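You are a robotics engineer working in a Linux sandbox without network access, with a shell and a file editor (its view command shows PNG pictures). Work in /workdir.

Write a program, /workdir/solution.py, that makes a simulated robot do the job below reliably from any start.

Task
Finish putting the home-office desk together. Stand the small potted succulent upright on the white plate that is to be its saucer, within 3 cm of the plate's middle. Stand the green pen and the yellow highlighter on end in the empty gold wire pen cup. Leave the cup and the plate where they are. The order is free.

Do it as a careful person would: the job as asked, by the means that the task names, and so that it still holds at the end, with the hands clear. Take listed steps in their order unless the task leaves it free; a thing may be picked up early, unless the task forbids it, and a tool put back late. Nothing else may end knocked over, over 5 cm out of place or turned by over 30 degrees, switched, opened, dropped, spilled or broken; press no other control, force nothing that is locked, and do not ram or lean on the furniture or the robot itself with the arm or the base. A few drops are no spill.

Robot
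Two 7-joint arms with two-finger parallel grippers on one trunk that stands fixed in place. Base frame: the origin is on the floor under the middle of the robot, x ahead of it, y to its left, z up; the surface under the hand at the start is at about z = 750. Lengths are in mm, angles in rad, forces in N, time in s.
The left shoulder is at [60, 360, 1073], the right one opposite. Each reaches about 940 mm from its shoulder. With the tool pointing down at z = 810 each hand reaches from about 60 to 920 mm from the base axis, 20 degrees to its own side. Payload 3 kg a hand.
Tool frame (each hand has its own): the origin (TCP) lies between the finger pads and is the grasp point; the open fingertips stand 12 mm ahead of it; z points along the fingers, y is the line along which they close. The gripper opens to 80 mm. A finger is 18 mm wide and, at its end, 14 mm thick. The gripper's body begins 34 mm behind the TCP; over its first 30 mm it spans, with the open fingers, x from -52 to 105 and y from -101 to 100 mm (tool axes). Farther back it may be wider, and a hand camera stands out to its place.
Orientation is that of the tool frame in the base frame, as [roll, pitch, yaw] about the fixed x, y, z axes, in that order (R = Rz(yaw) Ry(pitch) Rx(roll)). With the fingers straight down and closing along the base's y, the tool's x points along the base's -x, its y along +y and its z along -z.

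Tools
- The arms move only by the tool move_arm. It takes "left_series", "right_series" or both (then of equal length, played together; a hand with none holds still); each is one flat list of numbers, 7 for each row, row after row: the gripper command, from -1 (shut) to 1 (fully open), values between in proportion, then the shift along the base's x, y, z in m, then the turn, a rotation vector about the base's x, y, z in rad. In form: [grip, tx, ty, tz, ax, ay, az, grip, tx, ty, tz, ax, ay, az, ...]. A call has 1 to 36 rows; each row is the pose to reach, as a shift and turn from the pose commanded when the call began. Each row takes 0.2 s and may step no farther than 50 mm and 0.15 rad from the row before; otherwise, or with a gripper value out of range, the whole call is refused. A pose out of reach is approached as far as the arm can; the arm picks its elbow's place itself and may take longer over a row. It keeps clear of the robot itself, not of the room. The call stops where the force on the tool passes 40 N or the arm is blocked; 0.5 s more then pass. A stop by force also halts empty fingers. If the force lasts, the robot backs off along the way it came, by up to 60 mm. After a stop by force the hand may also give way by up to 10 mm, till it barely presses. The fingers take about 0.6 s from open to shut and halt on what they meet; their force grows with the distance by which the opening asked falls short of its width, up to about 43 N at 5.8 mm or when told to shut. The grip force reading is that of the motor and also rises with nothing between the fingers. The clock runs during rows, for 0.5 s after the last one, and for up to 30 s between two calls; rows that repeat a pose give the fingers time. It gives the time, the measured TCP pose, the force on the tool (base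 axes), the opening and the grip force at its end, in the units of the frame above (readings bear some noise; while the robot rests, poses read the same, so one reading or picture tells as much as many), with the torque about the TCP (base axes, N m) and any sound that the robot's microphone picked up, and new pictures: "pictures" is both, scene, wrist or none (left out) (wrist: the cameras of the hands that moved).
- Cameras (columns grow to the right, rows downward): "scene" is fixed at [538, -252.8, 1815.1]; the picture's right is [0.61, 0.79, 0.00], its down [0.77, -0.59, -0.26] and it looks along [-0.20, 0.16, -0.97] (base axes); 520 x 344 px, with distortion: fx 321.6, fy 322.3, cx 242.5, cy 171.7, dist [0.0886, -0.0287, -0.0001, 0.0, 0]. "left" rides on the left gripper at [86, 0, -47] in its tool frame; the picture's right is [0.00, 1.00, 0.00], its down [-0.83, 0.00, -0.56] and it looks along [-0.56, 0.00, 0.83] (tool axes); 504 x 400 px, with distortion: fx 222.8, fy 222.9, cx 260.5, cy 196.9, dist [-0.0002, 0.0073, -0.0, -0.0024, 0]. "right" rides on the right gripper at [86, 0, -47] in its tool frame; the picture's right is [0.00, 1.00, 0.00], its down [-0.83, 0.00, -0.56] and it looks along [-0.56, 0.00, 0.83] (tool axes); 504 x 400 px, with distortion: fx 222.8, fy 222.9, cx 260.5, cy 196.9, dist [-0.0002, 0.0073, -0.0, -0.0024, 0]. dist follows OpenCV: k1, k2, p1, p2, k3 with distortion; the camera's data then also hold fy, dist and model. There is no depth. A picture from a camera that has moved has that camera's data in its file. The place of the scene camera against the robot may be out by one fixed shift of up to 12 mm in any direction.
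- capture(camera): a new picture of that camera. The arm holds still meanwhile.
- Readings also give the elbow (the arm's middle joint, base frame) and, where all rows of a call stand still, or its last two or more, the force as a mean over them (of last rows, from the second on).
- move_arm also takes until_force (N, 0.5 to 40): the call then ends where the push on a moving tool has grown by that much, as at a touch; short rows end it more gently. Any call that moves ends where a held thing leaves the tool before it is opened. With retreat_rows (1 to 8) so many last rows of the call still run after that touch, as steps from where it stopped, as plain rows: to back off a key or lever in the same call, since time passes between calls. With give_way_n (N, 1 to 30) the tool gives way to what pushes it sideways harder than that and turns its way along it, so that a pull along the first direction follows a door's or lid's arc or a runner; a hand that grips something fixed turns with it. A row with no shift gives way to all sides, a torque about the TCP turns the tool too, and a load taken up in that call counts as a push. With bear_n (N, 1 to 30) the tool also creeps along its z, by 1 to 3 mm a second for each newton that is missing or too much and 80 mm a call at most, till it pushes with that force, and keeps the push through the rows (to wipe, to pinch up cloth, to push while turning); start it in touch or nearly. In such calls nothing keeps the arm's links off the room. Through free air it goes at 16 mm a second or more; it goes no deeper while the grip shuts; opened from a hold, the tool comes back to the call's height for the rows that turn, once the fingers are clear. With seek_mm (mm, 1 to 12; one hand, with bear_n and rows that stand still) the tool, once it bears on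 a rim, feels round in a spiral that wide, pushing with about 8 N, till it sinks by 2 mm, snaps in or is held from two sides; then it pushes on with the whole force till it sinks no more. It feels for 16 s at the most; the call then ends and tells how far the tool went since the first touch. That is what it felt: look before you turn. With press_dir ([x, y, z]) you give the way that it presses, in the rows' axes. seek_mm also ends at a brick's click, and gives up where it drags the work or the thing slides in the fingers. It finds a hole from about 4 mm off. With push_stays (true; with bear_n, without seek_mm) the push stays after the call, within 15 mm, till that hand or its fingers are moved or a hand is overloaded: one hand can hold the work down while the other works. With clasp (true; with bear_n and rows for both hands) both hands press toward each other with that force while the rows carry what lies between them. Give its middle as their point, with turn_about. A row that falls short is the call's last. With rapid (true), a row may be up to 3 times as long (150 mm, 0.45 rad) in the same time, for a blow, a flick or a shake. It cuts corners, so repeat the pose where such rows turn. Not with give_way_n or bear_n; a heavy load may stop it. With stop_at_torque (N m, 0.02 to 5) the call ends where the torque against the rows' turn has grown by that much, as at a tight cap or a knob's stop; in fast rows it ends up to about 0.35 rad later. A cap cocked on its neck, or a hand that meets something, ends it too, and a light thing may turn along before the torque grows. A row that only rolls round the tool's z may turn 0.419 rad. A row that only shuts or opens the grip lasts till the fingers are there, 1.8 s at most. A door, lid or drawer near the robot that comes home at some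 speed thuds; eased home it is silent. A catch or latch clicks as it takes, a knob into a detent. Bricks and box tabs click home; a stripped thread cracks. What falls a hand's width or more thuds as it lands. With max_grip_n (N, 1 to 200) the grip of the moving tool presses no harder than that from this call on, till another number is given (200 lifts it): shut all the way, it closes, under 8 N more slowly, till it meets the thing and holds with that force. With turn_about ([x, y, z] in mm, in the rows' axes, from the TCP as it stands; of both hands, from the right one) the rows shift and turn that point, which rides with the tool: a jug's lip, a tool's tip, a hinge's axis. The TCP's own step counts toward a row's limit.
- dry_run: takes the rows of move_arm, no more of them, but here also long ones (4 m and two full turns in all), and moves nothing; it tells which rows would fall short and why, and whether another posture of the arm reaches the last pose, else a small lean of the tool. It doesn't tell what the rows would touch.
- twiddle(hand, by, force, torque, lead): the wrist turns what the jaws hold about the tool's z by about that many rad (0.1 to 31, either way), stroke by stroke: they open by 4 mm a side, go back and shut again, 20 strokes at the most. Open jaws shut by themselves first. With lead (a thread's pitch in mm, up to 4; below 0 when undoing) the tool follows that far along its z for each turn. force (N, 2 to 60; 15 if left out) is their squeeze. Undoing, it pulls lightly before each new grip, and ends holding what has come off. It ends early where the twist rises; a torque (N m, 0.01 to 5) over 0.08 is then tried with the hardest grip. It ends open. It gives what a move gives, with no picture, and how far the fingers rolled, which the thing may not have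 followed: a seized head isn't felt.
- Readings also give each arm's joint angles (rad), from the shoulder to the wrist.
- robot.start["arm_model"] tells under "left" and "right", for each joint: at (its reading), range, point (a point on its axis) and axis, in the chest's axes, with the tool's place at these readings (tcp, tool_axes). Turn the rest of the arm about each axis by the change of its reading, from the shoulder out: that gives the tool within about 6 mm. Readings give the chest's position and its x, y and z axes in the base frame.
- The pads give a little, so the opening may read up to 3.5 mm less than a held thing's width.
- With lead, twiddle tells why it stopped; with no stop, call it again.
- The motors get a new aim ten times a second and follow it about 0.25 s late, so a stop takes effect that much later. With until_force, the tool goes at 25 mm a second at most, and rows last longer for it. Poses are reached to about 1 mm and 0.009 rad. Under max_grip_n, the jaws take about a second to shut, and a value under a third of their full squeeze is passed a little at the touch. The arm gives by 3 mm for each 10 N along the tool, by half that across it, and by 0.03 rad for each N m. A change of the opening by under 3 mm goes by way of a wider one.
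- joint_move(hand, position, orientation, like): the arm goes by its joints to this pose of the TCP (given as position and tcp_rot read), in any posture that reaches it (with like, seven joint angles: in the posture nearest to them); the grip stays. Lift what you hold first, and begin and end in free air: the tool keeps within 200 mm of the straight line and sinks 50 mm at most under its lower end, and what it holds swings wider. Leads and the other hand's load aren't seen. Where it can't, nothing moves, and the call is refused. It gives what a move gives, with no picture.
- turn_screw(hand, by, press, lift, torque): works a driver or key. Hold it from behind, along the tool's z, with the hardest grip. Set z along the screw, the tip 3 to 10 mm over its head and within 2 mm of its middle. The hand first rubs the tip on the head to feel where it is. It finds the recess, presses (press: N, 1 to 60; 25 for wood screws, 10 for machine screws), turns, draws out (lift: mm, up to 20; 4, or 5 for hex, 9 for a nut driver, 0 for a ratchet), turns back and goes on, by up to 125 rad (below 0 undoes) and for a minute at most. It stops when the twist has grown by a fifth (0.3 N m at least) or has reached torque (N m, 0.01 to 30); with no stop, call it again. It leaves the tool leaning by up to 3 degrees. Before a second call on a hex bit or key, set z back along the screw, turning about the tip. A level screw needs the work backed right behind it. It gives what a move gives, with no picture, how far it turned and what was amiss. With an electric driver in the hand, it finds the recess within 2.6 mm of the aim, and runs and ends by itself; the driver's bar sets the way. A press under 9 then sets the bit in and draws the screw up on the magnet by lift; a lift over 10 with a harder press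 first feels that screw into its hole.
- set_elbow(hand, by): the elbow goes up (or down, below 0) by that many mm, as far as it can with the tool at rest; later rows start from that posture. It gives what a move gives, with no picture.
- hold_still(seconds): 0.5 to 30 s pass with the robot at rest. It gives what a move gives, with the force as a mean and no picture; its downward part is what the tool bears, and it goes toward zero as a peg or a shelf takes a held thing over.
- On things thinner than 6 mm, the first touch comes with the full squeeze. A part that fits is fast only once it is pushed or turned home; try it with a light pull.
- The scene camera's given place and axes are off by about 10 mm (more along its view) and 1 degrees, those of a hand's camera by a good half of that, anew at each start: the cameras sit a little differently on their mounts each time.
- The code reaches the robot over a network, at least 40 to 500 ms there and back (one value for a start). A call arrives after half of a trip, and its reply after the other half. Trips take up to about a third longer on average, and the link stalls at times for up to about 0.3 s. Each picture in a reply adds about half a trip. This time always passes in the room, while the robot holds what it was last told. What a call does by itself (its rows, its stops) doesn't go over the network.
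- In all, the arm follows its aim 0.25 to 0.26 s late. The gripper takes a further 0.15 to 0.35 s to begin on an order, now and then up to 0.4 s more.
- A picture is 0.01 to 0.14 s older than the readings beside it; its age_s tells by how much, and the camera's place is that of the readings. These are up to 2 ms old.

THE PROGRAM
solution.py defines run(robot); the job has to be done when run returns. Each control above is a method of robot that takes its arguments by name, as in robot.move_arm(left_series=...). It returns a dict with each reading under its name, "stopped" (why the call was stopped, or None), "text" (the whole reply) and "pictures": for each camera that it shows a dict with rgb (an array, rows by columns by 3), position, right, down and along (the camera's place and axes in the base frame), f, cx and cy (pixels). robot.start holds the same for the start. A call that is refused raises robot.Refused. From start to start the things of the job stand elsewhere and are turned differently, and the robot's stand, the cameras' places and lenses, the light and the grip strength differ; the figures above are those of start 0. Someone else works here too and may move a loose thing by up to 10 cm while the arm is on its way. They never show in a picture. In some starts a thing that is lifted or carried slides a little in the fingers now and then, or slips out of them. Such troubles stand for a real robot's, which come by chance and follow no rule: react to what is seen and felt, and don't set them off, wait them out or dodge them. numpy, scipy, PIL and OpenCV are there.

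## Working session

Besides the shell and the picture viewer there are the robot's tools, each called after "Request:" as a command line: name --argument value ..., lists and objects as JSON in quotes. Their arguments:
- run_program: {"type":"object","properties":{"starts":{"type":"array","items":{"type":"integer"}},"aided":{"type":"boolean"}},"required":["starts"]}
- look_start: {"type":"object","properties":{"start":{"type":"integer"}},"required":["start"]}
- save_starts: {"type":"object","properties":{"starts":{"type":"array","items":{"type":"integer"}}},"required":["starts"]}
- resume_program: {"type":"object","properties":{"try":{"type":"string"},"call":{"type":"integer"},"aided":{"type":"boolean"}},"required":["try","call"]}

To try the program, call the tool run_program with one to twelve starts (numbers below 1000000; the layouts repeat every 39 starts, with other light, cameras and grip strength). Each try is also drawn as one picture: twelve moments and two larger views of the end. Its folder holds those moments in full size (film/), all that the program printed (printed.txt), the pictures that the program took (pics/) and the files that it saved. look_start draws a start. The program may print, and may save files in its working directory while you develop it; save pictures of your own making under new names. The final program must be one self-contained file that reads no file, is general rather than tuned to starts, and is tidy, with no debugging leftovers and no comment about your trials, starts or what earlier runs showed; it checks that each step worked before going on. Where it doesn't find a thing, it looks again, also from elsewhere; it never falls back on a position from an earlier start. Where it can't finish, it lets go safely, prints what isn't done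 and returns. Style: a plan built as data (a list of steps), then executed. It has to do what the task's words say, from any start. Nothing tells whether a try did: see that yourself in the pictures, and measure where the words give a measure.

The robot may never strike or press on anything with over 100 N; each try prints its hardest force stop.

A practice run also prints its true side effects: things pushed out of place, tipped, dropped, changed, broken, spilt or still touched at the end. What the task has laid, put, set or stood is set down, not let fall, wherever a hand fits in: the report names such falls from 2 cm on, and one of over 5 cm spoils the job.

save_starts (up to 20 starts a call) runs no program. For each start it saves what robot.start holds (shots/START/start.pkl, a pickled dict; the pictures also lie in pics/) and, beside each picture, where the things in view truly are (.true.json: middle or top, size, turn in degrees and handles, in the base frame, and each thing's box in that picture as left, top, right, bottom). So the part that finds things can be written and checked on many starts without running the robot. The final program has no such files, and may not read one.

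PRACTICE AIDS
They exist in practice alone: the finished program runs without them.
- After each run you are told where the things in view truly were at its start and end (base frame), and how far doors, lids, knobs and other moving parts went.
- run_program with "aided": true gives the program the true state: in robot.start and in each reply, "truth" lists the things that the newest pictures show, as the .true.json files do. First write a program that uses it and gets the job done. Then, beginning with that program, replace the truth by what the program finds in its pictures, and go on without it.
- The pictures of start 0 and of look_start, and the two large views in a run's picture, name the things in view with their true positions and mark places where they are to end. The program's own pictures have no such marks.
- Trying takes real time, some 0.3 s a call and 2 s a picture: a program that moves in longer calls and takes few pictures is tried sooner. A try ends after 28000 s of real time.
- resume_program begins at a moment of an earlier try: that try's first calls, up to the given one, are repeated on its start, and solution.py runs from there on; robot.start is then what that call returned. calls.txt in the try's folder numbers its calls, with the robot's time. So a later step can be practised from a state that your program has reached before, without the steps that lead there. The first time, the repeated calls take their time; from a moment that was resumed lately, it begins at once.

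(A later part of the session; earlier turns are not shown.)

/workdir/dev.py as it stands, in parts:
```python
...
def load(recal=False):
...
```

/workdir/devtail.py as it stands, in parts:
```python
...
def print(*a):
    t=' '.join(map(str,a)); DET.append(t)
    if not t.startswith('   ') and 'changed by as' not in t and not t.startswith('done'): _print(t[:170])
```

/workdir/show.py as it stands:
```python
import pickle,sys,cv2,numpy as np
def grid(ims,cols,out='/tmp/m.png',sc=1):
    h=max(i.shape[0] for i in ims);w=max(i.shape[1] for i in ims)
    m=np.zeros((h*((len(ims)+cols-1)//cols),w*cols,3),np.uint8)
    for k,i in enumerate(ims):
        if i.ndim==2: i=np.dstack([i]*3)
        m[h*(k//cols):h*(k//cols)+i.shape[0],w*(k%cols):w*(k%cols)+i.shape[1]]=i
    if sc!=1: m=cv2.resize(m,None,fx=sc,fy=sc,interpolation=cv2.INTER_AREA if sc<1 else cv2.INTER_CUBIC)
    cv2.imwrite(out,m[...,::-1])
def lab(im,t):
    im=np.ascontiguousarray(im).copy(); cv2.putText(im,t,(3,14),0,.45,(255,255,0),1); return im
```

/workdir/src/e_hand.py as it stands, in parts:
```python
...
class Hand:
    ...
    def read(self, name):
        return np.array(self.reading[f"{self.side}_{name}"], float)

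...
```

Request:
run_program --starts '[0,1,2,4,5,6,9,10,11,12,13,14]' --aided true

```text
start 0: the program ran to its end; ended at 292 s after 118 calls; force stops 0; side effects: none; picture: runs/009_start0/film.png
truly, at the start (base frame, mm): potted succulent middle [481.0, 102.0, 810.0], turned -175.0 degrees; side plate middle [405.0, -418.0, 760.0], turned 102.0 degrees; pen middle [310.0, -20.0, 755.0], turned 105.0 degrees; pen cup top [550.0, 210.0, 753.0], turned -90.0 degrees; highlighter middle [369.0, 261.0, 758.0], turned -108.0 degrees; pen cup middle [550.0, 210.0, 801.0], turned -90.0 degrees; mug middle [670.0, -120.0, 797.0], turned -120.0 degrees; mouse middle [710.0, 190.0, 766.0], turned -90.0 degrees; number pad plus key middle [695.0, 312.0, 761.0], slid to -0.0 (shut 0.0, open 2.0); number pad clear key middle [674.0, 341.0, 761.0], slid to -0.0 (shut 0.0, open 2.0); number pad dot key middle [695.0, 331.0, 761.0], slid to -0.0 (shut 0.0, open 2.0); number pad dash key middle [715.0, 312.0, 761.0], slid to -0.0 (shut 0.0, open 2.0); left mouse button middle [740.0, 203.0, 767.0], slid to -0.0 (shut 0.0, open 1.0); stapler arm middle [716.0, -311.0, 791.0], turned to -0.0 degrees (shut 0.0, open 9.0); number pad three key middle [715.0, 331.0, 761.0], slid to -0.0 (shut 0.0, open 2.0); right mouse button middle [740.0, 176.0, 767.0], slid to -0.0 (shut 0.0, open 1.0)
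truly, at the end (base frame, mm): potted succulent middle [405.0, -420.0, 816.0], turned -175.0 degrees; side plate middle [405.0, -418.0, 760.0], turned 102.0 degrees; pen middle [535.0, 233.0, 824.0], turned -71.0 degrees; pen cup top [550.0, 210.0, 753.0], turned -90.0 degrees; highlighter middle [549.0, 205.0, 815.0], turned -94.0 degrees; rubber stamp middle [600.0, -650.0, 789.0], turned -55.0 degrees; ink pad middle [625.0, -750.0, 758.0], turned -90.0 degrees; alt key middle [674.0, 623.0, 761.0], slid to -0.0 (shut 0.0, open 2.0); space key middle [674.0, 557.0, 761.0], slid to -0.0 (shut 0.0, open 2.0); ctrl key middle [674.0, 648.0, 761.0], slid to -0.0 (shut 0.0, open 2.0); notebook middle [670.0, -510.0, 756.0], turned -99.0 degrees; print key middle [674.0, 489.0, 761.0], slid to -0.0 (shut 0.0, open 2.0); z key middle [695.0, 606.0, 761.0], slid to -0.0 (shut 0.0, open 2.0); x key middle [695.0, 587.0, 761.0], slid to -0.0 (shut 0.0, open 2.0); c key middle [695.0, 567.0, 761.0], slid to -0.0 (shut 0.0, open 2.0); shift key middle [695.0, 638.0, 761.0], slid to -0.0 (shut 0.0, open 2.0)
truly, parts that move: number pad plus key slides from 0 (shut) to 2 (open) mm: -0 at the start, -0 to -0 on the way, -0 at the end; number pad clear key slides from 0 (shut) to 2 (open) mm: -0 at the start, -0 to -0 on the way, -0 at the end; number pad dot key slides from 0 (shut) to 2 (open) mm: -0 at the start, -0 to -0 on the way, -0 at the end; number pad dash key slides from 0 (shut) to 2 (open) mm: -0 at the start, -0 to -0 on the way, -0 at the end; left mouse button slides from 0 (shut) to 1 (open) mm: -0 at the start, -0 to -0 on the way, -0 at the end; stapler arm turns from 0 (shut) to 9 (open) degrees: -0 at the start, -0 to -0 on the way, -0 at the end; number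 pad three key slides from 0 (shut) to 2 (open) mm: -0 at the start, -0 to -0 on the way, -0 at the end; right mouse button slides from 0 (shut) to 1 (open) mm: -0 at the start, -0 to -0 on the way, -0 at the end
t 292.0 real 420

start 1: the program ran to its end; ended at 328 s after 120 calls; force stops 0; side effects: none; picture: runs/009_start1/film.png
truly, at the start (base frame, mm): potted succulent middle [505.0, -43.0, 810.0], turned 78.0 degrees; side plate middle [412.0, -367.0, 760.0], turned -66.0 degrees; pen middle [441.0, 30.0, 755.0], turned -4.0 degrees; pen cup top [550.0, 110.0, 753.0], turned -90.0 degrees; highlighter middle [558.0, 278.0, 758.0], turned 52.0 degrees; mug middle [670.0, -220.0, 797.0], turned -120.0 degrees; pen cup middle [550.0, 110.0, 801.0], turned -90.0 degrees; number pad clear key middle [674.0, 241.0, 761.0], slid to -0.0 (shut 0.0, open 2.0); right arrow key middle [674.0, 306.0, 761.0], slid to -0.0 (shut 0.0, open 2.0); stapler arm middle [716.0, -411.0, 791.0], turned to -0.0 degrees (shut 0.0, open 9.0); down arrow key middle [674.0, 326.0, 761.0], slid to -0.0 (shut 0.0, open 2.0); up arrow key middle [674.0, 345.0, 761.0], slid to -0.0 (shut 0.0, open 2.0); number pad zero key middle [695.0, 260.0, 761.0], slid to -0.0 (shut 0.0, open 2.0); number pad dot key middle [695.0, 231.0, 761.0], slid to -0.0 (shut 0.0, open 2.0); right shift key middle [695.0, 309.0, 761.0], slid to -0.0 (shut 0.0, open 2.0); left arrow key middle [674.0, 365.0, 761.0], slid to -0.0 (shut 0.0, open 2.0)
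truly, at the end (base frame, mm): potted succulent middle [411.0, -368.0, 816.0], turned 82.0 degrees; side plate middle [412.0, -367.0, 760.0], turned -66.0 degrees; pen middle [546.0, 135.0, 824.0], turned -84.0 degrees; pen cup top [550.0, 110.0, 753.0], turned -90.0 degrees; highlighter middle [556.0, 101.0, 815.0], turned -55.0 degrees; rubber stamp middle [600.0, -750.0, 789.0], turned -55.0 degrees; notebook middle [670.0, -610.0, 756.0], turned -99.0 degrees; ctrl key middle [674.0, 548.0, 761.0], slid to -0.0 (shut 0.0, open 2.0); alt key middle [674.0, 523.0, 761.0], slid to -0.0 (shut 0.0, open 2.0); right desk drawer middle [450.0, -605.0, 654.0], slid to 0.0 (shut 0.0, open 320.0); shift key middle [695.0, 538.0, 761.0], slid to -0.0 (shut 0.0, open 2.0); space key middle [674.0, 457.0, 761.0], slid to -0.0 (shut 0.0, open 2.0); z key middle [695.0, 506.0, 761.0], slid to -0.0 (shut 0.0, open 2.0); x key middle [695.0, 487.0, 761.0], slid to -0.0 (shut 0.0, open 2.0)
truly, parts that move: number pad clear key slides from 0 (shut) to 2 (open) mm: -0 at the start, -0 to -0 on the way, -0 at the end; right arrow key slides from 0 (shut) to 2 (open) mm: -0 at the start, -0 to -0 on the way, -0 at the end; stapler arm turns from 0 (shut) to 9 (open) degrees: -0 at the start, -0 to -0 on the way, -0 at the end; down arrow key slides from 0 (shut) to 2 (open) mm: -0 at the start, -0 to -0 on the way, -0 at the end; up arrow key slides from 0 (shut) to 2 (open) mm: -0 at the start, -0 to -0 on the way, -0 at the end; number pad zero key slides from 0 (shut) to 2 (open) mm: -0 at the start, -0 to -0 on the way, -0 at the end; number pad dot key slides from 0 (shut) to 2 (open) mm: -0 at the start, -0 to -0 on the way, -0 at the end; right shift key slides from 0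 (shut) to 2 (open) mm: -0 at the start, -0 to -0 on the way, -0 at the end
stand the succulent on the plate: the succulent has been moved
t 328.1 real 439

start 2: the program ran to its end; ended at 293 s after 108 calls; force stops 0; side effects: none; picture: runs/009_start2/film.png
truly, at the start (base frame, mm): potted succulent middle [493.0, -9.0, 810.0], turned 168.0 degrees; side plate middle [361.0, -175.0, 760.0], turned -179.0 degrees; pen middle [350.0, 30.0, 755.0], turned 101.0 degrees; pen cup top [500.0, 210.0, 753.0], turned -90.0 degrees; highlighter middle [445.0, 334.0, 758.0], turned -98.0 degrees; pen cup middle [500.0, 210.0, 801.0], turned -90.0 degrees; mug middle [620.0, -120.0, 797.0], turned -120.0 degrees; number pad clear key middle [624.0, 341.0, 761.0], slid to -0.0 (shut 0.0, open 2.0); right arrow key middle [624.0, 406.0, 761.0], slid to -0.0 (shut 0.0, open 2.0); number pad dot key middle [645.0, 331.0, 761.0], slid to -0.0 (shut 0.0, open 2.0); number pad plus key middle [645.0, 312.0, 761.0], slid to -0.0 (shut 0.0, open 2.0); number pad zero key middle [645.0, 360.0, 761.0], slid to -0.0 (shut 0.0, open 2.0); down arrow key middle [624.0, 426.0, 761.0], slid to -0.0 (shut 0.0, open 2.0); stapler arm middle [666.0, -311.0, 791.0], turned to -0.0 degrees (shut 0.0, open 9.0); right shift key middle [645.0, 409.0, 761.0], slid to -0.0 (shut 0.0, open 2.0); up arrow key middle [624.0, 445.0, 761.0], slid to -0.0 (shut 0.0, open 2.0)
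truly, at the end (base frame, mm): potted succulent middle [361.0, -177.0, 816.0], turned 168.0 degrees; side plate middle [361.0, -175.0, 760.0], turned -179.0 degrees; pen middle [496.0, 235.0, 824.0], turned -86.0 degrees; pen cup top [500.0, 210.0, 753.0], turned -90.0 degrees; highlighter middle [507.0, 202.0, 815.0], turned -65.0 degrees; rubber stamp middle [550.0, -650.0, 789.0], turned -55.0 degrees; ink pad middle [575.0, -750.0, 758.0], turned -90.0 degrees; space key middle [624.0, 557.0, 761.0], slid to -0.0 (shut 0.0, open 2.0); notebook middle [620.0, -510.0, 756.0], turned -99.0 degrees; print key middle [624.0, 489.0, 761.0], slid to -0.0 (shut 0.0, open 2.0); v key middle [645.0, 548.0, 761.0], slid to -0.0 (shut 0.0, open 2.0); b key middle [645.0, 528.0, 761.0], slid to -0.0 (shut 0.0, open 2.0); n key middle [645.0, 509.0, 761.0], slid to -0.0 (shut 0.0, open 2.0); left arrow key middle [624.0, 465.0, 761.0], slid to -0.0 (shut 0.0, open 2.0); d key middle [665.0, 577.0, 761.0], slid to -0.0 (shut 0.0, open 2.0); m key middle [645.0, 489.0, 761.0], slid to -0.0 (shut 0.0, open 2.0)
truly, parts that move: number pad clear key slides from 0 (shut) to 2 (open) mm: -0 at the start, -0 to -0 on the way, -0 at the end; right arrow key slides from 0 (shut) to 2 (open) mm: -0 at the start, -0 to -0 on the way, -0 at the end; number pad dot key slides from 0 (shut) to 2 (open) mm: -0 at the start, -0 to -0 on the way, -0 at the end; number pad plus key slides from 0 (shut) to 2 (open) mm: -0 at the start, -0 to -0 on the way, -0 at the end; number pad zero key slides from 0 (shut) to 2 (open) mm: -0 at the start, -0 to -0 on the way, -0 at the end; down arrow key slides from 0 (shut) to 2 (open) mm: -0 at the start, -0 to -0 on the way, -0 at the end; stapler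 arm turns from 0 (shut) to 9 (open) degrees: -0 at the start, -0 to -0 on the way, -0 at the end; right shift key slides from 0 (shut) to 2 (open) mm: -0 at the start, -0 to -0 on the way, -0 at the end
145 l n=11 [ 501.   213.9 1013.6    2.1   -1.1] err [-0.8  0.2 -0.4] w 14.9 F [ 0.4 -0.3  0.3] q [ 1.51 -0.99 -1.26  2.73  1.21 -0.04 -2.25] dq 0.18 
t 292.7 real 413

start 4: the program ran to its end; ended at 284 s after 108 calls; force stops 0; side effects: none; picture: runs/009_start4/film.png
truly, at the start (base frame, mm): potted succulent middle [529.0, -27.0, 810.0], turned -58.0 degrees; side plate middle [382.0, -259.0, 760.0], turned -58.0 degrees; pen middle [424.0, 11.0, 755.0], turned -108.0 degrees; pen cup top [550.0, 160.0, 753.0], turned -90.0 degrees; highlighter middle [440.0, 259.0, 758.0], turned -108.0 degrees; number pad clear key middle [674.0, 291.0, 761.0], slid to -0.0 (shut 0.0, open 2.0); right arrow key middle [674.0, 356.0, 761.0], slid to -0.0 (shut 0.0, open 2.0); number pad zero key middle [695.0, 310.0, 761.0], slid to -0.0 (shut 0.0, open 2.0); down arrow key middle [674.0, 376.0, 761.0], slid to -0.0 (shut 0.0, open 2.0); number pad dot key middle [695.0, 281.0, 761.0], slid to -0.0 (shut 0.0, open 2.0); right shift key middle [695.0, 359.0, 761.0], slid to -0.0 (shut 0.0, open 2.0); number pad plus key middle [695.0, 262.0, 761.0], slid to -0.0 (shut 0.0, open 2.0); up arrow key middle [674.0, 395.0, 761.0], slid to -0.0 (shut 0.0, open 2.0); number pad one key middle [715.0, 320.0, 761.0], slid to -0.0 (shut 0.0, open 2.0); number pad two key middle [715.0, 301.0, 761.0], slid to -0.0 (shut 0.0, open 2.0); pen cup middle [550.0, 160.0, 801.0], turned -90.0 degrees
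truly, at the end (base frame, mm): potted succulent middle [380.0, -258.0, 816.0], turned -58.0 degrees; side plate middle [382.0, -259.0, 760.0], turned -58.0 degrees; pen middle [535.0, 183.0, 824.0], turned -53.0 degrees; pen cup top [550.0, 160.0, 753.0], turned -90.0 degrees; highlighter middle [554.0, 157.0, 815.0], turned -66.0 degrees; rubber stamp middle [600.0, -700.0, 789.0], turned -55.0 degrees; notebook middle [670.0, -560.0, 756.0], turned -99.0 degrees; right desk drawer middle [450.0, -555.0, 654.0], slid to 0.0 (shut 0.0, open 320.0); space key middle [674.0, 507.0, 761.0], slid to -0.0 (shut 0.0, open 2.0); ink pad middle [625.0, -800.0, 758.0], turned -90.0 degrees; x key middle [695.0, 537.0, 761.0], slid to -0.0 (shut 0.0, open 2.0); c key middle [695.0, 517.0, 761.0], slid to -0.0 (shut 0.0, open 2.0); v key middle [695.0, 498.0, 761.0], slid to -0.0 (shut 0.0, open 2.0)
truly, parts that move: number pad clear key slides from 0 (shut) to 2 (open) mm: -0 at the start, -0 to -0 on the way, -0 at the end; right arrow key slides from 0 (shut) to 2 (open) mm: -0 at the start, -0 to -0 on the way, -0 at the end; number pad zero key slides from 0 (shut) to 2 (open) mm: -0 at the start, -0 to -0 on the way, -0 at the end; down arrow key slides from 0 (shut) to 2 (open) mm: -0 at the start, -0 to -0 on the way, -0 at the end; number pad dot key slides from 0 (shut) to 2 (open) mm: -0 at the start, -0 to -0 on the way, -0 at the end; right shift key slides from 0 (shut) to 2 (open) mm: -0 at the start, -0 to -0 on the way, -0 at the end; number pad plus key slides from 0 (shut) to 2 (open) mm: -0 at the start, -0 to -0 on the way, -0 at the end; up arrow key slides from 0 (shut) to 2 (open) mm: -0 at the start, -0 to -0 on the way, -0 at the end
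t 283.7 real 411

start 5: the program ran to its end; ended at 329 s after 113 calls; force stops 0; side effects: none; picture: runs/009_start5/film.png
truly, at the start (base frame, mm): potted succulent middle [571.0, -40.0, 810.0], turned -80.0 degrees; side plate middle [476.0, -375.0, 760.0], turned -106.0 degrees; pen middle [413.0, -86.0, 755.0], turned 162.0 degrees; pen cup top [600.0, 110.0, 753.0], turned -90.0 degrees; highlighter middle [530.0, 317.0, 758.0], turned 177.0 degrees; pen cup middle [600.0, 110.0, 801.0], turned -90.0 degrees; mug middle [720.0, -220.0, 797.0], turned -120.0 degrees; number pad clear key middle [724.0, 241.0, 761.0], slid to -0.0 (shut 0.0, open 2.0); right arrow key middle [724.0, 306.0, 761.0], slid to -0.0 (shut 0.0, open 2.0); down arrow key middle [724.0, 326.0, 761.0], slid to -0.0 (shut 0.0, open 2.0); number pad zero key middle [745.0, 260.0, 761.0], slid to -0.0 (shut 0.0, open 2.0); number pad dot key middle [745.0, 231.0, 761.0], slid to -0.0 (shut 0.0, open 2.0); number pad plus key middle [745.0, 212.0, 761.0], slid to -0.0 (shut 0.0, open 2.0); up arrow key middle [724.0, 345.0, 761.0], slid to -0.0 (shut 0.0, open 2.0); right shift key middle [745.0, 309.0, 761.0], slid to -0.0 (shut 0.0, open 2.0); slash key middle [745.0, 331.0, 761.0], slid to -0.0 (shut 0.0, open 2.0)
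truly, at the end (base frame, mm): potted succulent middle [475.0, -376.0, 816.0], turned -80.0 degrees; side plate middle [476.0, -375.0, 760.0], turned -106.0 degrees; pen middle [593.0, 112.0, 807.0], turned 97.0 degrees; pen cup top [600.0, 110.0, 753.0], turned -90.0 degrees; highlighter middle [606.0, 104.0, 815.0], turned 178.0 degrees; rubber stamp middle [650.0, -750.0, 789.0], turned -55.0 degrees; right desk drawer middle [500.0, -605.0, 654.0], slid to 0.0 (shut 0.0, open 320.0)
truly, parts that move: number pad clear key slides from 0 (shut) to 2 (open) mm: -0 at the start, -0 to -0 on the way, -0 at the end; right arrow key slides from 0 (shut) to 2 (open) mm: -0 at the start, -0 to -0 on the way, -0 at the end; down arrow key slides from 0 (shut) to 2 (open) mm: -0 at the start, -0 to -0 on the way, -0 at the end; number pad zero key slides from 0 (shut) to 2 (open) mm: -0 at the start, -0 to -0 on the way, -0 at the end; number pad dot key slides from 0 (shut) to 2 (open) mm: -0 at the start, -0 to -0 on the way, -0 at the end; number pad plus key slides from 0 (shut) to 2 (open) mm: -0 at the start, -0 to -0 on the way, -0 at the end; up arrow key slides from 0 (shut) to 2 (open) mm: -0 at the start, -0 to -0 on the way, -0 at the end; right shift key slides from 0 (shut) to 2 (open) mm: -0 at the start, -0 to -0 on the way, -0 at the end
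t 329.0 real 443

start 6: the program ran to its end; ended at 438 s after 181 calls; force stops 0; side effects: none; picture: runs/009_start6/film.png
truly, at the start (base frame, mm): potted succulent middle [481.0, -96.0, 810.0], turned -16.0 degrees; side plate middle [474.0, -370.0, 760.0], turned 93.0 degrees; pen middle [493.0, 52.0, 755.0], turned -140.0 degrees; pen cup top [600.0, 160.0, 753.0], turned -90.0 degrees; highlighter middle [492.0, 243.0, 758.0], turned -48.0 degrees; pen cup middle [600.0, 160.0, 801.0], turned -90.0 degrees; mug middle [720.0, -170.0, 797.0], turned -120.0 degrees; number pad clear key middle [724.0, 291.0, 761.0], slid to -0.0 (shut 0.0, open 2.0); number pad plus key middle [745.0, 262.0, 761.0], slid to -0.0 (shut 0.0, open 2.0); mouse middle [760.0, 140.0, 766.0], turned -90.0 degrees; number pad dot key middle [745.0, 281.0, 761.0], slid to -0.0 (shut 0.0, open 2.0); number pad dash key middle [765.0, 262.0, 761.0], slid to -0.0 (shut 0.0, open 2.0); number pad zero key middle [745.0, 310.0, 761.0], slid to -0.0 (shut 0.0, open 2.0); number pad three key middle [765.0, 281.0, 761.0], slid to -0.0 (shut 0.0, open 2.0); left mouse button middle [790.0, 153.0, 767.0], slid to -0.0 (shut 0.0, open 1.0); number pad two key middle [765.0, 301.0, 761.0], slid to -0.0 (shut 0.0, open 2.0)
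truly, at the end (base frame, mm): potted succulent middle [477.0, -367.0, 816.0], turned -16.0 degrees; side plate middle [474.0, -370.0, 760.0], turned 93.0 degrees; pen middle [588.0, 162.0, 813.0], turned -96.0 degrees; pen cup top [601.0, 165.0, 753.0], turned -86.0 degrees; highlighter middle [603.0, 162.0, 815.0], turned 151.0 degrees; rubber stamp middle [650.0, -700.0, 789.0], turned -55.0 degrees; right desk drawer middle [500.0, -555.0, 654.0], slid to 0.0 (shut 0.0, open 320.0)
truly, parts that move: number pad clear key slides from 0 (shut) to 2 (open) mm: -0 at the start, -0 to -0 on the way, -0 at the end; number pad plus key slides from 0 (shut) to 2 (open) mm: -0 at the start, -0 to -0 on the way, -0 at the end; number pad dot key slides from 0 (shut) to 2 (open) mm: -0 at the start, -0 to -0 on the way, -0 at the end; number pad dash key slides from 0 (shut) to 2 (open) mm: -0 at the start, -0 to -0 on the way, -0 at the end; number pad zero key slides from 0 (shut) to 2 (open) mm: -0 at the start, -0 to -0 on the way, -0 at the end; number pad three key slides from 0 (shut) to 2 (open) mm: -0 at the start, -0 to -0 on the way, -0 at the end; left mouse button slides from 0 (shut) to 1 (open) mm: -0 at the start, -0 to -0 on the way, -0 at the end; number pad two key slides from 0 (shut) to 2 (open) mm: -0 at the start, -0 to -0 on the way, -0 at the end
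stand the pen in the cup: the green pen did not go into the cup
t 438.3 real 587

start 9: the program ran to its end; ended at 398 s after 135 calls; force stops 0; side effects: none; picture: runs/009_start9/film.png
truly, at the start (base frame, mm): potted succulent middle [521.0, -121.0, 810.0], turned -110.0 degrees; side plate middle [437.0, -431.0, 760.0], turned -42.0 degrees; pen middle [464.0, 22.0, 755.0], turned 173.0 degrees; pen cup top [600.0, 160.0, 753.0], turned -90.0 degrees; highlighter middle [369.0, 221.0, 758.0], turned 49.0 degrees; pen cup middle [600.0, 160.0, 801.0], turned -90.0 degrees; number pad clear key middle [724.0, 291.0, 761.0], slid to -0.0 (shut 0.0, open 2.0); number pad plus key middle [745.0, 262.0, 761.0], slid to -0.0 (shut 0.0, open 2.0); number pad dot key middle [745.0, 281.0, 761.0], slid to -0.0 (shut 0.0, open 2.0); mouse middle [760.0, 140.0, 766.0], turned -90.0 degrees; number pad zero key middle [745.0, 310.0, 761.0], slid to -0.0 (shut 0.0, open 2.0); number pad dash key middle [765.0, 262.0, 761.0], slid to -0.0 (shut 0.0, open 2.0); right arrow key middle [724.0, 356.0, 761.0], slid to -0.0 (shut 0.0, open 2.0); number pad three key middle [765.0, 281.0, 761.0], slid to -0.0 (shut 0.0, open 2.0); number pad two key middle [765.0, 301.0, 761.0], slid to -0.0 (shut 0.0, open 2.0); down arrow key middle [724.0, 376.0, 761.0], slid to -0.0 (shut 0.0, open 2.0)
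truly, at the end (base frame, mm): potted succulent middle [439.0, -433.0, 816.0], turned -110.0 degrees; side plate middle [437.0, -431.0, 760.0], turned -42.0 degrees; pen middle [586.0, 177.0, 822.0], turned -59.0 degrees; pen cup top [600.0, 160.0, 753.0], turned -90.0 degrees; highlighter middle [603.0, 151.0, 815.0], turned 61.0 degrees; rubber stamp middle [650.0, -700.0, 789.0], turned -55.0 degrees; right desk drawer middle [500.0, -555.0, 654.0], slid to 0.0 (shut 0.0, open 320.0)
truly, parts that move: number pad clear key slides from 0 (shut) to 2 (open) mm: -0 at the start, -0 to -0 on the way, -0 at the end; number pad plus key slides from 0 (shut) to 2 (open) mm: -0 at the start, -0 to -0 on the way, -0 at the end; number pad dot key slides from 0 (shut) to 2 (open) mm: -0 at the start, -0 to -0 on the way, -0 at the end; number pad zero key slides from 0 (shut) to 2 (open) mm: -0 at the start, -0 to -0 on the way, -0 at the end; number pad dash key slides from 0 (shut) to 2 (open) mm: -0 at the start, -0 to -0 on the way, -0 at the end; right arrow key slides from 0 (shut) to 2 (open) mm: -0 at the start, -0 to -0 on the way, -0 at the end; number pad three key slides from 0 (shut) to 2 (open) mm: -0 at the start, -0 to -0 on the way, -0 at the end; number pad two key slides from 0 (shut) to 2 (open) mm: -0 at the start, -0 to -0 on the way, -0 at the end
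stand the highlighter in the cup: the yellow highlighter is not where it was
t 398.1 real 527

start 10: the program ran to its end; ended at 324 s after 125 calls; force stops 0; side effects: none; picture: runs/009_start10/film.png
truly, at the start (base frame, mm): potted succulent middle [371.0, 37.0, 810.0], turned 2.0 degrees; side plate middle [400.0, -319.0, 760.0], turned 118.0 degrees; pen middle [333.0, -80.0, 755.0], turned 34.0 degrees; pen cup top [550.0, 160.0, 753.0], turned -90.0 degrees; highlighter middle [330.0, 327.0, 758.0], turned -29.0 degrees; mug middle [670.0, -170.0, 797.0], turned -120.0 degrees; pen cup middle [550.0, 160.0, 801.0], turned -90.0 degrees; stapler arm middle [716.0, -361.0, 791.0], turned to -0.0 degrees (shut 0.0, open 9.0); number pad clear key middle [674.0, 291.0, 761.0], slid to -0.0 (shut 0.0, open 2.0); number pad plus key middle [695.0, 262.0, 761.0], slid to -0.0 (shut 0.0, open 2.0); number pad dot key middle [695.0, 281.0, 761.0], slid to -0.0 (shut 0.0, open 2.0); number pad zero key middle [695.0, 310.0, 761.0], slid to -0.0 (shut 0.0, open 2.0); number pad dash key middle [715.0, 262.0, 761.0], slid to -0.0 (shut 0.0, open 2.0); right arrow key middle [674.0, 356.0, 761.0], slid to -0.0 (shut 0.0, open 2.0); number pad three key middle [715.0, 281.0, 761.0], slid to -0.0 (shut 0.0, open 2.0); number pad two key middle [715.0, 301.0, 761.0], slid to -0.0 (shut 0.0, open 2.0)
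truly, at the end (base frame, mm): potted succulent middle [404.0, -319.0, 816.0], turned 0.0 degrees; side plate middle [400.0, -319.0, 760.0], turned 118.0 degrees; pen middle [541.0, 152.0, 813.0], turned -68.0 degrees; pen cup top [550.0, 160.0, 753.0], turned -90.0 degrees; highlighter middle [556.0, 152.0, 815.0], turned -8.0 degrees; rubber stamp middle [600.0, -700.0, 789.0], turned -55.0 degrees; notebook middle [670.0, -560.0, 756.0], turned -99.0 degrees; right desk drawer middle [450.0, -555.0, 654.0], slid to 0.0 (shut 0.0, open 320.0); ink pad middle [625.0, -800.0, 758.0], turned -90.0 degrees; space key middle [674.0, 507.0, 761.0], slid to -0.0 (shut 0.0, open 2.0); v key middle [695.0, 498.0, 761.0], slid to -0.0 (shut 0.0, open 2.0)
truly, parts that move: stapler arm turns from 0 (shut) to 9 (open) degrees: -0 at the start, -0 to -0 on the way, -0 at the end; number pad clear key slides from 0 (shut) to 2 (open) mm: -0 at the start, -0 to -0 on the way, -0 at the end; number pad plus key slides from 0 (shut) to 2 (open) mm: -0 at the start, -0 to -0 on the way, -0 at the end; number pad dot key slides from 0 (shut) to 2 (open) mm: -0 at the start, -0 to -0 on the way, -0 at the end; number pad zero key slides from 0 (shut) to 2 (open) mm: -0 at the start, -0 to -0 on the way, -0 at the end; number pad dash key slides from 0 (shut) to 2 (open) mm: -0 at the start, -0 to -0 on the way, -0 at the end; right arrow key slides from 0 (shut) to 2 (open) mm: -0 at the start, -0 to -0 on the way, -0 at the end; number pad three key slides from 0 (shut) to 2 (open) mm: -0 at the start, -0 to -0 on the way, -0 at the end
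64 l n=6 [369.7  34.2 873.    3.1  -0. ] err [-0.5 -0.5  2.7] w 37.8 F [-0.5  1.7  4.4] q [ 0.25  0.09  0.55  2.57 -0.11  0.5   0.89] dq 0.01 stopped in row 6 (left hand)
stand the succulent on the plate: left hand: stopped in row 6 (left hand): the held thing left the tool; the commanded pose is now the measured one
t 323.6 real 438

start 11: the program ran to its end; ended at 334 s after 135 calls; force stops 0; side effects: none; picture: runs/009_start11/film.png
truly, at the start (base frame, mm): potted succulent middle [358.0, -114.0, 810.0], turned -88.0 degrees; side plate middle [374.0, -402.0, 760.0], turned -171.0 degrees; pen middle [385.0, 19.0, 755.0], turned 114.0 degrees; pen cup top [550.0, 160.0, 753.0], turned -90.0 degrees; highlighter middle [514.0, 365.0, 758.0], turned -159.0 degrees; pen cup middle [550.0, 160.0, 801.0], turned -90.0 degrees; mug middle [670.0, -170.0, 797.0], turned -120.0 degrees; number pad clear key middle [674.0, 291.0, 761.0], slid to -0.0 (shut 0.0, open 2.0); number pad plus key middle [694.0, 262.0, 761.0], slid to -0.0 (shut 0.0, open 2.0); number pad dot key middle [694.0, 281.0, 761.0], slid to -0.0 (shut 0.0, open 2.0); number pad dash key middle [715.0, 262.0, 761.0], slid to -0.0 (shut 0.0, open 2.0); mouse middle [710.0, 140.0, 766.0], turned -90.0 degrees; number pad three key middle [715.0, 281.0, 761.0], slid to -0.0 (shut 0.0, open 2.0); number pad zero key middle [694.0, 310.0, 761.0], slid to -0.0 (shut 0.0, open 2.0); number pad two key middle [715.0, 301.0, 761.0], slid to -0.0 (shut 0.0, open 2.0); number pad star key middle [735.0, 262.0, 761.0], slid to -0.0 (shut 0.0, open 2.0)
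truly, at the end (base frame, mm): potted succulent middle [370.0, -403.0, 816.0], turned -88.0 degrees; side plate middle [374.0, -402.0, 760.0], turned -171.0 degrees; pen middle [535.0, 182.0, 823.0], turned -71.0 degrees; pen cup top [550.0, 160.0, 753.0], turned -90.0 degrees; highlighter middle [568.0, 159.0, 815.0], turned 94.0 degrees; rubber stamp middle [600.0, -700.0, 789.0], turned -55.0 degrees; ctrl key middle [674.0, 598.0, 761.0], slid to -0.0 (shut 0.0, open 2.0); alt key middle [674.0, 573.0, 761.0], slid to -0.0 (shut 0.0, open 2.0); notebook middle [670.0, -560.0, 756.0], turned -99.0 degrees; space key middle [674.0, 508.0, 761.0], slid to -0.0 (shut 0.0, open 2.0); right desk drawer middle [450.0, -554.0, 654.0], slid to 0.0 (shut 0.0, open 320.0); shift key middle [694.0, 588.0, 761.0], slid to -0.0 (shut 0.0, open 2.0); ink pad middle [625.0, -800.0, 758.0], turned -90.0 degrees; z key middle [694.0, 556.0, 761.0], slid to -0.0 (shut 0.0, open 2.0); x key middle [694.0, 537.0, 761.0], slid to -0.0 (shut 0.0, open 2.0); c key middle [694.0, 517.0, 761.0], slid to -0.0 (shut 0.0, open 2.0)
truly, parts that move: number pad clear key slides from 0 (shut) to 2 (open) mm: -0 at the start, -0 to -0 on the way, -0 at the end; number pad plus key slides from 0 (shut) to 2 (open) mm: -0 at the start, -0 to -0 on the way, -0 at the end; number pad dot key slides from 0 (shut) to 2 (open) mm: -0 at the start, -0 to -0 on the way, -0 at the end; number pad dash key slides from 0 (shut) to 2 (open) mm: -0 at the start, -0 to -0 on the way, -0 at the end; number pad three key slides from 0 (shut) to 2 (open) mm: -0 at the start, -0 to -0 on the way, -0 at the end; number pad zero key slides from 0 (shut) to 2 (open) mm: -0 at the start, -0 to -0 on the way, -0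 at the end; number pad two key slides from 0 (shut) to 2 (open) mm: -0 at the start, -0 to -0 on the way, -0 at the end; number pad star key slides from 0 (shut) to 2 (open) mm: -0 at the start, -0 to -0 on the way, -0 at the end
stand the pen in the cup: the green pen has been moved
t 334.1 real 457

start 12: the program ran to its end; ended at 268 s after 108 calls; force stops 0; side effects: none; picture: runs/009_start12/film.png
truly, at the start (base frame, mm): potted succulent middle [533.0, 37.0, 810.0], turned -104.0 degrees; side plate middle [391.0, -289.0, 760.0], turned 37.0 degrees; pen middle [400.0, -8.0, 755.0], turned 86.0 degrees; pen cup top [550.0, 210.0, 753.0], turned -90.0 degrees; highlighter middle [494.0, 416.0, 758.0], turned 142.0 degrees; mug middle [670.0, -120.0, 797.0], turned -120.0 degrees; pen cup middle [550.0, 210.0, 801.0], turned -90.0 degrees; stapler arm middle [716.0, -311.0, 791.0], turned to -0.0 degrees (shut 0.0, open 9.0); number pad clear key middle [674.0, 341.0, 761.0], slid to -0.0 (shut 0.0, open 2.0); right arrow key middle [674.0, 406.0, 761.0], slid to -0.0 (shut 0.0, open 2.0); number pad dot key middle [695.0, 331.0, 761.0], slid to -0.0 (shut 0.0, open 2.0); number pad plus key middle [695.0, 312.0, 761.0], slid to -0.0 (shut 0.0, open 2.0); number pad zero key middle [695.0, 360.0, 761.0], slid to -0.0 (shut 0.0, open 2.0); down arrow key middle [674.0, 426.0, 761.0], slid to -0.0 (shut 0.0, open 2.0); right shift key middle [695.0, 409.0, 761.0], slid to -0.0 (shut 0.0, open 2.0); up arrow key middle [674.0, 445.0, 761.0], slid to -0.0 (shut 0.0, open 2.0)
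truly, at the end (base frame, mm): potted succulent middle [388.0, -290.0, 816.0], turned -104.0 degrees; side plate middle [391.0, -289.0, 760.0], turned 37.0 degrees; pen middle [534.0, 234.0, 824.0], turned -76.0 degrees; pen cup top [550.0, 210.0, 753.0], turned -90.0 degrees; highlighter middle [553.0, 209.0, 815.0], turned -66.0 degrees; rubber stamp middle [600.0, -650.0, 789.0], turned -55.0 degrees; ink pad middle [625.0, -750.0, 758.0], turned -90.0 degrees; alt key middle [674.0, 623.0, 761.0], slid to -0.0 (shut 0.0, open 2.0); space key middle [674.0, 557.0, 761.0], slid to -0.0 (shut 0.0, open 2.0); notebook middle [670.0, -510.0, 756.0], turned -99.0 degrees; print key middle [674.0, 489.0, 761.0], slid to -0.0 (shut 0.0, open 2.0); right desk drawer middle [450.0, -505.0, 654.0], slid to 0.0 (shut 0.0, open 320.0); c key middle [695.0, 567.0, 761.0], slid to -0.0 (shut 0.0, open 2.0); v key middle [695.0, 548.0, 761.0], slid to -0.0 (shut 0.0, open 2.0); b key middle [695.0, 528.0, 761.0], slid to -0.0 (shut 0.0, open 2.0); left arrow key middle [674.0, 465.0, 761.0], slid to -0.0 (shut 0.0, open 2.0)
truly, parts that move: stapler arm turns from 0 (shut) to 9 (open) degrees: -0 at the start, -0 to -0 on the way, -0 at the end; number pad clear key slides from 0 (shut) to 2 (open) mm: -0 at the start, -0 to -0 on the way, -0 at the end; right arrow key slides from 0 (shut) to 2 (open) mm: -0 at the start, -0 to -0 on the way, -0 at the end; number pad dot key slides from 0 (shut) to 2 (open) mm: -0 at the start, -0 to -0 on the way, -0 at the end; number pad plus key slides from 0 (shut) to 2 (open) mm: -0 at the start, -0 to -0 on the way, -0 at the end; number pad zero key slides from 0 (shut) to 2 (open) mm: -0 at the start, -0 to -0 on the way, -0 at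 the end; down arrow key slides from 0 (shut) to 2 (open) mm: -0 at the start, -0 to -0 on the way, -0 at the end; right shift key slides from 0 (shut) to 2 (open) mm: -0 at the start, -0 to -0 on the way, -0 at the end
t 268.0 real 371

start 13: the program ran to its end; ended at 297 s after 108 calls; force stops 0; side effects: none; picture: runs/009_start13/film.png
truly, at the start (base frame, mm): potted succulent middle [408.0, -122.0, 810.0], turned -64.0 degrees; side plate middle [418.0, -428.0, 760.0], turned -15.0 degrees; pen middle [339.0, 23.0, 755.0], turned 73.0 degrees; pen cup top [550.0, 110.0, 753.0], turned -90.0 degrees; highlighter middle [541.0, 265.0, 758.0], turned 142.0 degrees; pen cup middle [550.0, 110.0, 801.0], turned -90.0 degrees; number pad clear key middle [674.0, 241.0, 761.0], slid to -0.0 (shut 0.0, open 2.0); number pad plus key middle [695.0, 212.0, 761.0], slid to -0.0 (shut 0.0, open 2.0); number pad dot key middle [695.0, 231.0, 761.0], slid to -0.0 (shut 0.0, open 2.0); number pad zero key middle [695.0, 260.0, 761.0], slid to -0.0 (shut 0.0, open 2.0); right arrow key middle [674.0, 306.0, 761.0], slid to -0.0 (shut 0.0, open 2.0); number pad dash key middle [715.0, 212.0, 761.0], slid to -0.0 (shut 0.0, open 2.0); number pad three key middle [715.0, 231.0, 761.0], slid to -0.0 (shut 0.0, open 2.0); down arrow key middle [674.0, 326.0, 761.0], slid to -0.0 (shut 0.0, open 2.0); number pad two key middle [715.0, 251.0, 761.0], slid to -0.0 (shut 0.0, open 2.0); mug middle [670.0, -220.0, 797.0], turned -120.0 degrees
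truly, at the end (base frame, mm): potted succulent middle [418.0, -430.0, 816.0], turned -64.0 degrees; side plate middle [418.0, -428.0, 760.0], turned -15.0 degrees; pen middle [549.0, 114.0, 807.0], turned 80.0 degrees; pen cup top [550.0, 110.0, 753.0], turned -90.0 degrees; highlighter middle [561.0, 92.0, 815.0], turned -63.0 degrees; rubber stamp middle [600.0, -750.0, 789.0], turned -55.0 degrees; notebook middle [670.0, -610.0, 756.0], turned -99.0 degrees; space key middle [674.0, 457.0, 761.0], slid to -0.0 (shut 0.0, open 2.0)
truly, parts that move: number pad clear key slides from 0 (shut) to 2 (open) mm: -0 at the start, -0 to -0 on the way, -0 at the end; number pad plus key slides from 0 (shut) to 2 (open) mm: -0 at the start, -0 to -0 on the way, -0 at the end; number pad dot key slides from 0 (shut) to 2 (open) mm: -0 at the start, -0 to -0 on the way, -0 at the end; number pad zero key slides from 0 (shut) to 2 (open) mm: -0 at the start, -0 to -0 on the way, -0 at the end; right arrow key slides from 0 (shut) to 2 (open) mm: -0 at the start, -0 to -0 on the way, -0 at the end; number pad dash key slides from 0 (shut) to 2 (open) mm: -0 at the start, -0 to -0 on the way, -0 at the end; number pad three key slides from 0 (shut) to 2 (open) mm: -0 at the start, -0 to -0 on the way, -0 at the end; down arrow key slides from 0 (shut) to 2 (open) mm: -0 at the start, -0 to -0 on the way, -0 at the end
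t 297.0 real 390

start 14: the program ran to its end; ended at 384 s after 137 calls; force stops 0; side effects: none; picture: runs/009_start14/film.png
truly, at the start (base frame, mm): potted succulent middle [523.0, 1.0, 810.0], turned 142.0 degrees; side plate middle [427.0, -321.0, 760.0], turned -165.0 degrees; pen middle [346.0, -77.0, 755.0], turned 6.0 degrees; pen cup top [550.0, 160.0, 753.0], turned -90.0 degrees; highlighter middle [313.0, 275.0, 758.0], turned 71.0 degrees; pen cup middle [550.0, 160.0, 801.0], turned -90.0 degrees; mug middle [670.0, -170.0, 797.0], turned -120.0 degrees; stapler arm middle [716.0, -361.0, 791.0], turned to -0.0 degrees (shut 0.0, open 9.0); mouse middle [710.0, 140.0, 766.0], turned -90.0 degrees; number pad plus key middle [695.0, 262.0, 761.0], slid to -0.0 (shut 0.0, open 2.0); number pad clear key middle [674.0, 291.0, 761.0], slid to -0.0 (shut 0.0, open 2.0); number pad dot key middle [695.0, 281.0, 761.0], slid to -0.0 (shut 0.0, open 2.0); stapler middle [715.0, -360.0, 766.0], turned -62.0 degrees; number pad dash key middle [715.0, 262.0, 761.0], slid to -0.0 (shut 0.0, open 2.0); left mouse button middle [740.0, 153.0, 767.0], slid to -0.0 (shut 0.0, open 1.0); number pad three key middle [715.0, 281.0, 761.0], slid to -0.0 (shut 0.0, open 2.0)
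truly, at the end (base frame, mm): potted succulent middle [426.0, -323.0, 816.0], turned 140.0 degrees; side plate middle [427.0, -321.0, 760.0], turned -165.0 degrees; pen middle [535.0, 185.0, 824.0], turned 136.0 degrees; highlighter middle [555.0, 159.0, 815.0], turned -65.0 degrees; rubber stamp middle [600.0, -700.0, 789.0], turned -55.0 degrees; notebook middle [670.0, -560.0, 756.0], turned -99.0 degrees; alt key middle [674.0, 573.0, 761.0], slid to -0.0 (shut 0.0, open 2.0); right desk drawer middle [450.0, -555.0, 654.0], slid to 0.0 (shut 0.0, open 320.0); ink pad middle [625.0, -800.0, 758.0], turned -90.0 degrees; space key middle [674.0, 507.0, 761.0], slid to -0.0 (shut 0.0, open 2.0); z key middle [695.0, 556.0, 761.0], slid to -0.0 (shut 0.0, open 2.0); x key middle [695.0, 537.0, 761.0], slid to -0.0 (shut 0.0, open 2.0); c key middle [695.0, 517.0, 761.0], slid to -0.0 (shut 0.0, open 2.0); v key middle [695.0, 498.0, 761.0], slid to -0.0 (shut 0.0, open 2.0)
truly, parts that move: stapler arm turns from 0 (shut) to 9 (open) degrees: -0 at the start, -0 to -0 on the way, -0 at the end; number pad plus key slides from 0 (shut) to 2 (open) mm: -0 at the start, -0 to -0 on the way, -0 at the end; number pad clear key slides from 0 (shut) to 2 (open) mm: -0 at the start, -0 to -0 on the way, -0 at the end; number pad dot key slides from 0 (shut) to 2 (open) mm: -0 at the start, -0 to -0 on the way, -0 at the end; number pad dash key slides from 0 (shut) to 2 (open) mm: -0 at the start, -0 to -0 on the way, -0 at the end; left mouse button slides from 0 (shut) to 1 (open) mm: -0 at the start, -0 to -0 on the way, -0 at the end; number pad three key slides from 0 (shut) to 2 (open) mm: -0 at the start, -0 to -0 on the way, -0 at the end; number pad zero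 key slides from 0 (shut) to 2 (open) mm: -0 at the start, -0 to -0 on the way, -0 at the end
stand the succulent on the plate: the succulent has been moved
t 375.4 real 491
```

```bash
cd /workdir && cat > t8.py <<'E'
from dev import *
import re
for d in sorted(glob.glob(f'runs/{sys.argv[1]}_*'),key=lambda d:int(d.split('start')[1])):
    log=pickle.load(open(d+'/log.pkl','rb')); det=open(d+'/det.txt').read().split('\n'); T=log[-1]['T']
    c=np.array(T['pen cup']['centre'][:2]); p=T['pen']
    st=[l for l in det if 'standing green' in l]
    rel=[e for e in log if e['tag']=='cup_is_round' and 'pen' in e['held']]
    r=rel[-1]; way=r['pose'][1]
    print(d[5:],'pen',np.array(p['centre'])-[*c,0],'tilt',p['tilt'],p['foot_top_z'],'| at release',np.array(r['T']['pen']['centre'])-[*c,0],r['T']['pen']['foot_top_z'],r['T']['pen']['tilt'],'hd',round(np.degrees(r['p5'][3])),'|',st[-1][21:] if st else None, '|',[l.split()[-1] for l in det if 'standing y' in l], [l.split()[3][0] for l in det if 'cup round' in l])
E
python t8.py 009; cut -c1-170 runs/009_start6/det.txt | tail -52
```

```text
009_start0 pen [-15.  23. 824.] tilt 101 [753.0, 895.0] | at release [-13.  15. 825.] [754.0, 896.0] 94 hd 120 |  [535.96 212.94 753.  ] [532.34 249.11 890.27] 0.57 | ['0.84', '0.81'] ['T', 'T']
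009_start1 pen [ -4.  25. 824.] tilt 101 [753.0, 895.0] | at release [ -2.  15. 825.] [754.0, 896.0] 93 hd 90 |  [546.37 117.22 753.  ] [547.26 149.78 891.21] 0.73 | ['0.80', '0.80'] ['T', 'T']
009_start2 pen [ -4.  25. 824.] tilt 95 [753.0, 895.0] | at release [ -2.  15. 825.] [754.0, 896.0] 93 hd 90 |  [495.53 218.96 753.  ] [498.79 250.76 891.36] 0.68 | ['0.86', '0.83'] ['T', 'T']
009_start4 pen [-15.  23. 824.] tilt 100 [753.0, 895.0] | at release [-10.  17. 825.] [754.0, 896.0] 93 hd 120 |  [535.67 178.72 753.  ] [530.51 188.16 894.59] 0.46 | ['0.86', '0.76'] ['T', 'T']
009_start5 pen [ -7.   2. 807.] tilt 62 [746.0, 869.0] | at release [ -9.  25. 825.] [754.0, 897.0] 86 hd 90 |  [588.91 146.47 753.  ] [596.63  66.46 870.06] 0.73 | ['0.87', '0.65'] ['T', 'T']
009_start6 pen [-13.  -3. 813.] tilt 55 [752.0, 875.0] | at release [ -4.  27. 825.] [754.0, 896.0] 85 hd 90 |  [601.66 185.51 753.  ] [578.4  127.82 880.65] 0.63 | ['0.87', '0.87', '0.68'] ['T', 'T']
009_start9 pen [-14.  17. 822.] tilt 108 [752.0, 891.0] | at release [-10.  11. 832.] [761.0, 902.0] 101 hd 120 |  [591.52 148.11 753.  ] [576.29 199.22 884.6 ] 0.61 | ['0.82', '0.79'] ['T', 'T']
009_start10 pen [ -9.  -8. 813.] tilt 57 [751.0, 876.0] | at release [-14.  15. 825.] [754.0, 896.0] 87 hd 120 |  [535.51 177.1  753.  ] [548.35 120.74 882.7 ] 0.59 | ['0.79', '0.60'] ['T', 'T']
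009_start11 pen [-15.  22. 823.] tilt 78 [753.0, 894.0] | at release [-11.  11. 825.] [754.0, 896.0] 87 hd 120 |  [536.82 166.97 753.  ] [535.24 196.46 891.9 ] 0.53 | ['0.82', '0.82', '0.79'] ['T', 'T']
009_start12 pen [-16.  24. 824.] tilt 97 [753.0, 896.0] | at release [-17.  19. 825.] [754.0, 896.0] 93 hd 120 |  [527.17 226.59 753.  ] [533.51 241.42 894.08] 0.56 | ['0.89', '0.81'] ['T', 'T']
009_start13 pen [ -1.   4. 807.] tilt 56 [746.0, 868.0] | at release [  0.  23. 825.] [754.0, 896.0] 88 hd 90 |  [557.49 146.25 753.  ] [540.23  66.77 869.4 ] 0.75 | ['0.77', '0.55'] ['T', 'T']
009_start14 pen [-15.  25. 824.] tilt 99 [753.0, 895.0] | at release [-10.  20. 825.] [754.0, 896.0] 93 hd 120 |  [545.05 182.52 753.  ] [523.73 193.59 892.95] 0.32 | ['0.87', '0.80'] ['T', 'T']
14 refind pen cup [598.4  159.85] 2.2
15 held [-1.71  0.   -0.17 -1.76  0.   -0.08] 0.86 w 15.0
135 r n=39 [598.8 144.8 863.8   4.7  -1.1] err [ 0.4 -0.2  0.8] w 15.0 F [-0.2 -0.5  1. ] q [-0.31  1.38  1.17  1.81  0.02  0.12 -1.54] dq 0.02 stopped in row 3 (right ha
16 cup round True pose [599.2  144.6  864.6    4.71  -1.14]
21 standing yellow highlighter [599.   156.46 753.  ] [599.17 157.41 875.  ] 0.87
21 survey n cup [600.  158.8] n pen [495.1  55.6   3.9] ulent [ 480.2 -367.9] plate [ 476.1 -368.2]
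22 refind green pen [493.03  51.71   3.84] 5.0
23 refind green pen [493.4   51.06   3.85] 1.3
24 refind green pen [493.68  50.77   3.85] 0.7
25 refind green pen [492.34  50.74   3.82] 3.1
26 held [1.35 0.   0.81 1.13 0.   1.55] 0.69 w 7.8
27 held [0.09 0.   3.03 0.66 0.   1.22] 0.79 w 7.8
28 refind pen cup [597.32 161.08] 3.5
29 held [-6.31  0.   14.95  0.02  0.   -1.72] 0.77 w 7.8
30 refind pen cup [597.1  161.01] 0.2
31 held [ 1.13  0.    1.4   2.01  0.   -0.48] 0.78 w 7.8
225 l n=39 [597.2 197.  872.4   1.6  -1.2] err [ 0.4 -0.7 88.9] w 7.8 F [ 0.4 -0.9  1.6] q [ 0.32  0.34 -0.36  2.15  1.4   1.38 -2.45] dq 0.2 stopped in row 17 (left hand
32 refind pen cup [598.9  163.27] 2.9
33 held [1.13 0.   1.68 1.55 0.   0.77] 0.78 w 7.8
238 l n=39 [598.  198.1 872.4   1.6  -1.2] err [-0.7 -0.3 89.2] w 7.8 F [-0.1  0.5  0.3] q [ 0.42  0.35 -0.47  2.15  1.42  1.42 -2.46] dq 0.21 stopped in row 17 (left han
34 refind pen cup [598.98 163.46] 0.2
35 held [1.12 0.   0.91 1.16 0.   0.83] 0.77 w 7.8
252 l n=39 [598.9 199.3 872.4   1.6  -1.2] err [ 0.2 -0.8 88.8] w 7.8 F [-0.4 -0.5  0.5] q [ 0.52  0.38 -0.58  2.14  1.45  1.46 -2.46] dq 0.21 stopped in row 17 (left han
36 refind pen cup [598.85 162.39] 1.1
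37 held [ 1.11  0.   -0.28  1.11  0.   -0.3 ] 0.78 w 7.8
266 l n=39 [598.9 198.8 872.4   1.6  -1.2] err [ 0.4 -0.5 88.9] w 7.8 F [-0.6  0.2  0.7] q [ 0.63  0.41 -0.7   2.14  1.48  1.5  -2.46] dq 0.22 stopped in row 17 (left han
stand the pen in the cup: the green pen did not go into the cup
278 l n=12 [458.6  19.5 765.    0.7   0.3] err [ 0.7  0.9 -0.1] w 7.8 F [ 0.2 -0.1 -0.2] q [ 1.23  0.58 -0.45  2.29 -0.18  0.32 -1.42] dq 0.01 stopped in row 12 (left han
42 standing yellow highlighter [599.6  158.95 753.  ] [599.42 160.18 874.99] 0.87
42 standing green pen [623.3  190.53 753.  ] [595.41 156.44 887.99] 0.01
42 survey n cup [600.3 161.3] n pen [496.7  56.4   3.9] ulent [ 479.8 -367.6] plate [ 477.3 -367.1]
43 refind green pen [494.47  52.06   3.85] 5.3
44 refind green pen [494.47  52.23   3.84] 0.9
45 refind green pen [494.4   52.01   3.84] 0.8
46 refind green pen [494.57  52.13   3.84] 0.3
47 held [-0.55  0.    1.3  -0.38  0.    0.74] 0.70 w 7.9
48 held [-2.37  0.    3.77 -1.18  0.    0.02] 0.79 w 7.9
49 refind pen cup [597.52 163.63] 3.6
50 held [-7.42  0.   15.15 -0.17  0.   -3.74] 0.76 w 7.9
51 refind pen cup [597.3 163.5] 0.2
52 held [-0.46  0.    2.78  0.45  0.    0.85] 0.78 w 7.9
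374 l n=39 [597.4 198.4 869.8   1.6  -1.2] err [ 0.5 -0.1 90.8] w 7.9 F [ 0.4 -0.2  1.5] q [ 0.28  0.33 -0.31  2.15  1.38  1.37 -2.45] dq 0.21 stopped in row 17 (left han
53 refind pen cup [597.74 163.56] 0.4
54 held [-0.34  0.    0.4  -0.35  0.    0.42] 0.77 w 7.9
392 l n=39 [597.5 198.4 869.8   1.6  -1.2] err [-0.1  0.6  2.8] w 7.9 F [0.5 0.8 0.5] q [ 0.34  0.55 -0.38  2.1   1.49  1.41 -2.61] dq 0.03 stopped in row 3 (left hand): 
55 cup round True pose [597.4  199.   872.6    1.57  -1.2 ]
60 standing yellow highlighter [599.39 162.07 753.  ] [607.71 159.34 874.69] 0.68
60 standing green pen [601.66 185.51 753.  ] [578.4  127.82 880.65] 0.63
60 survey n cup [601.  163.7] ulent [ 480.  -368.4] plate [ 476.8 -367.6]
done: stand the succulent on the plate
done: stand the highlighter in the cup
done: stand the pen in the cup
```

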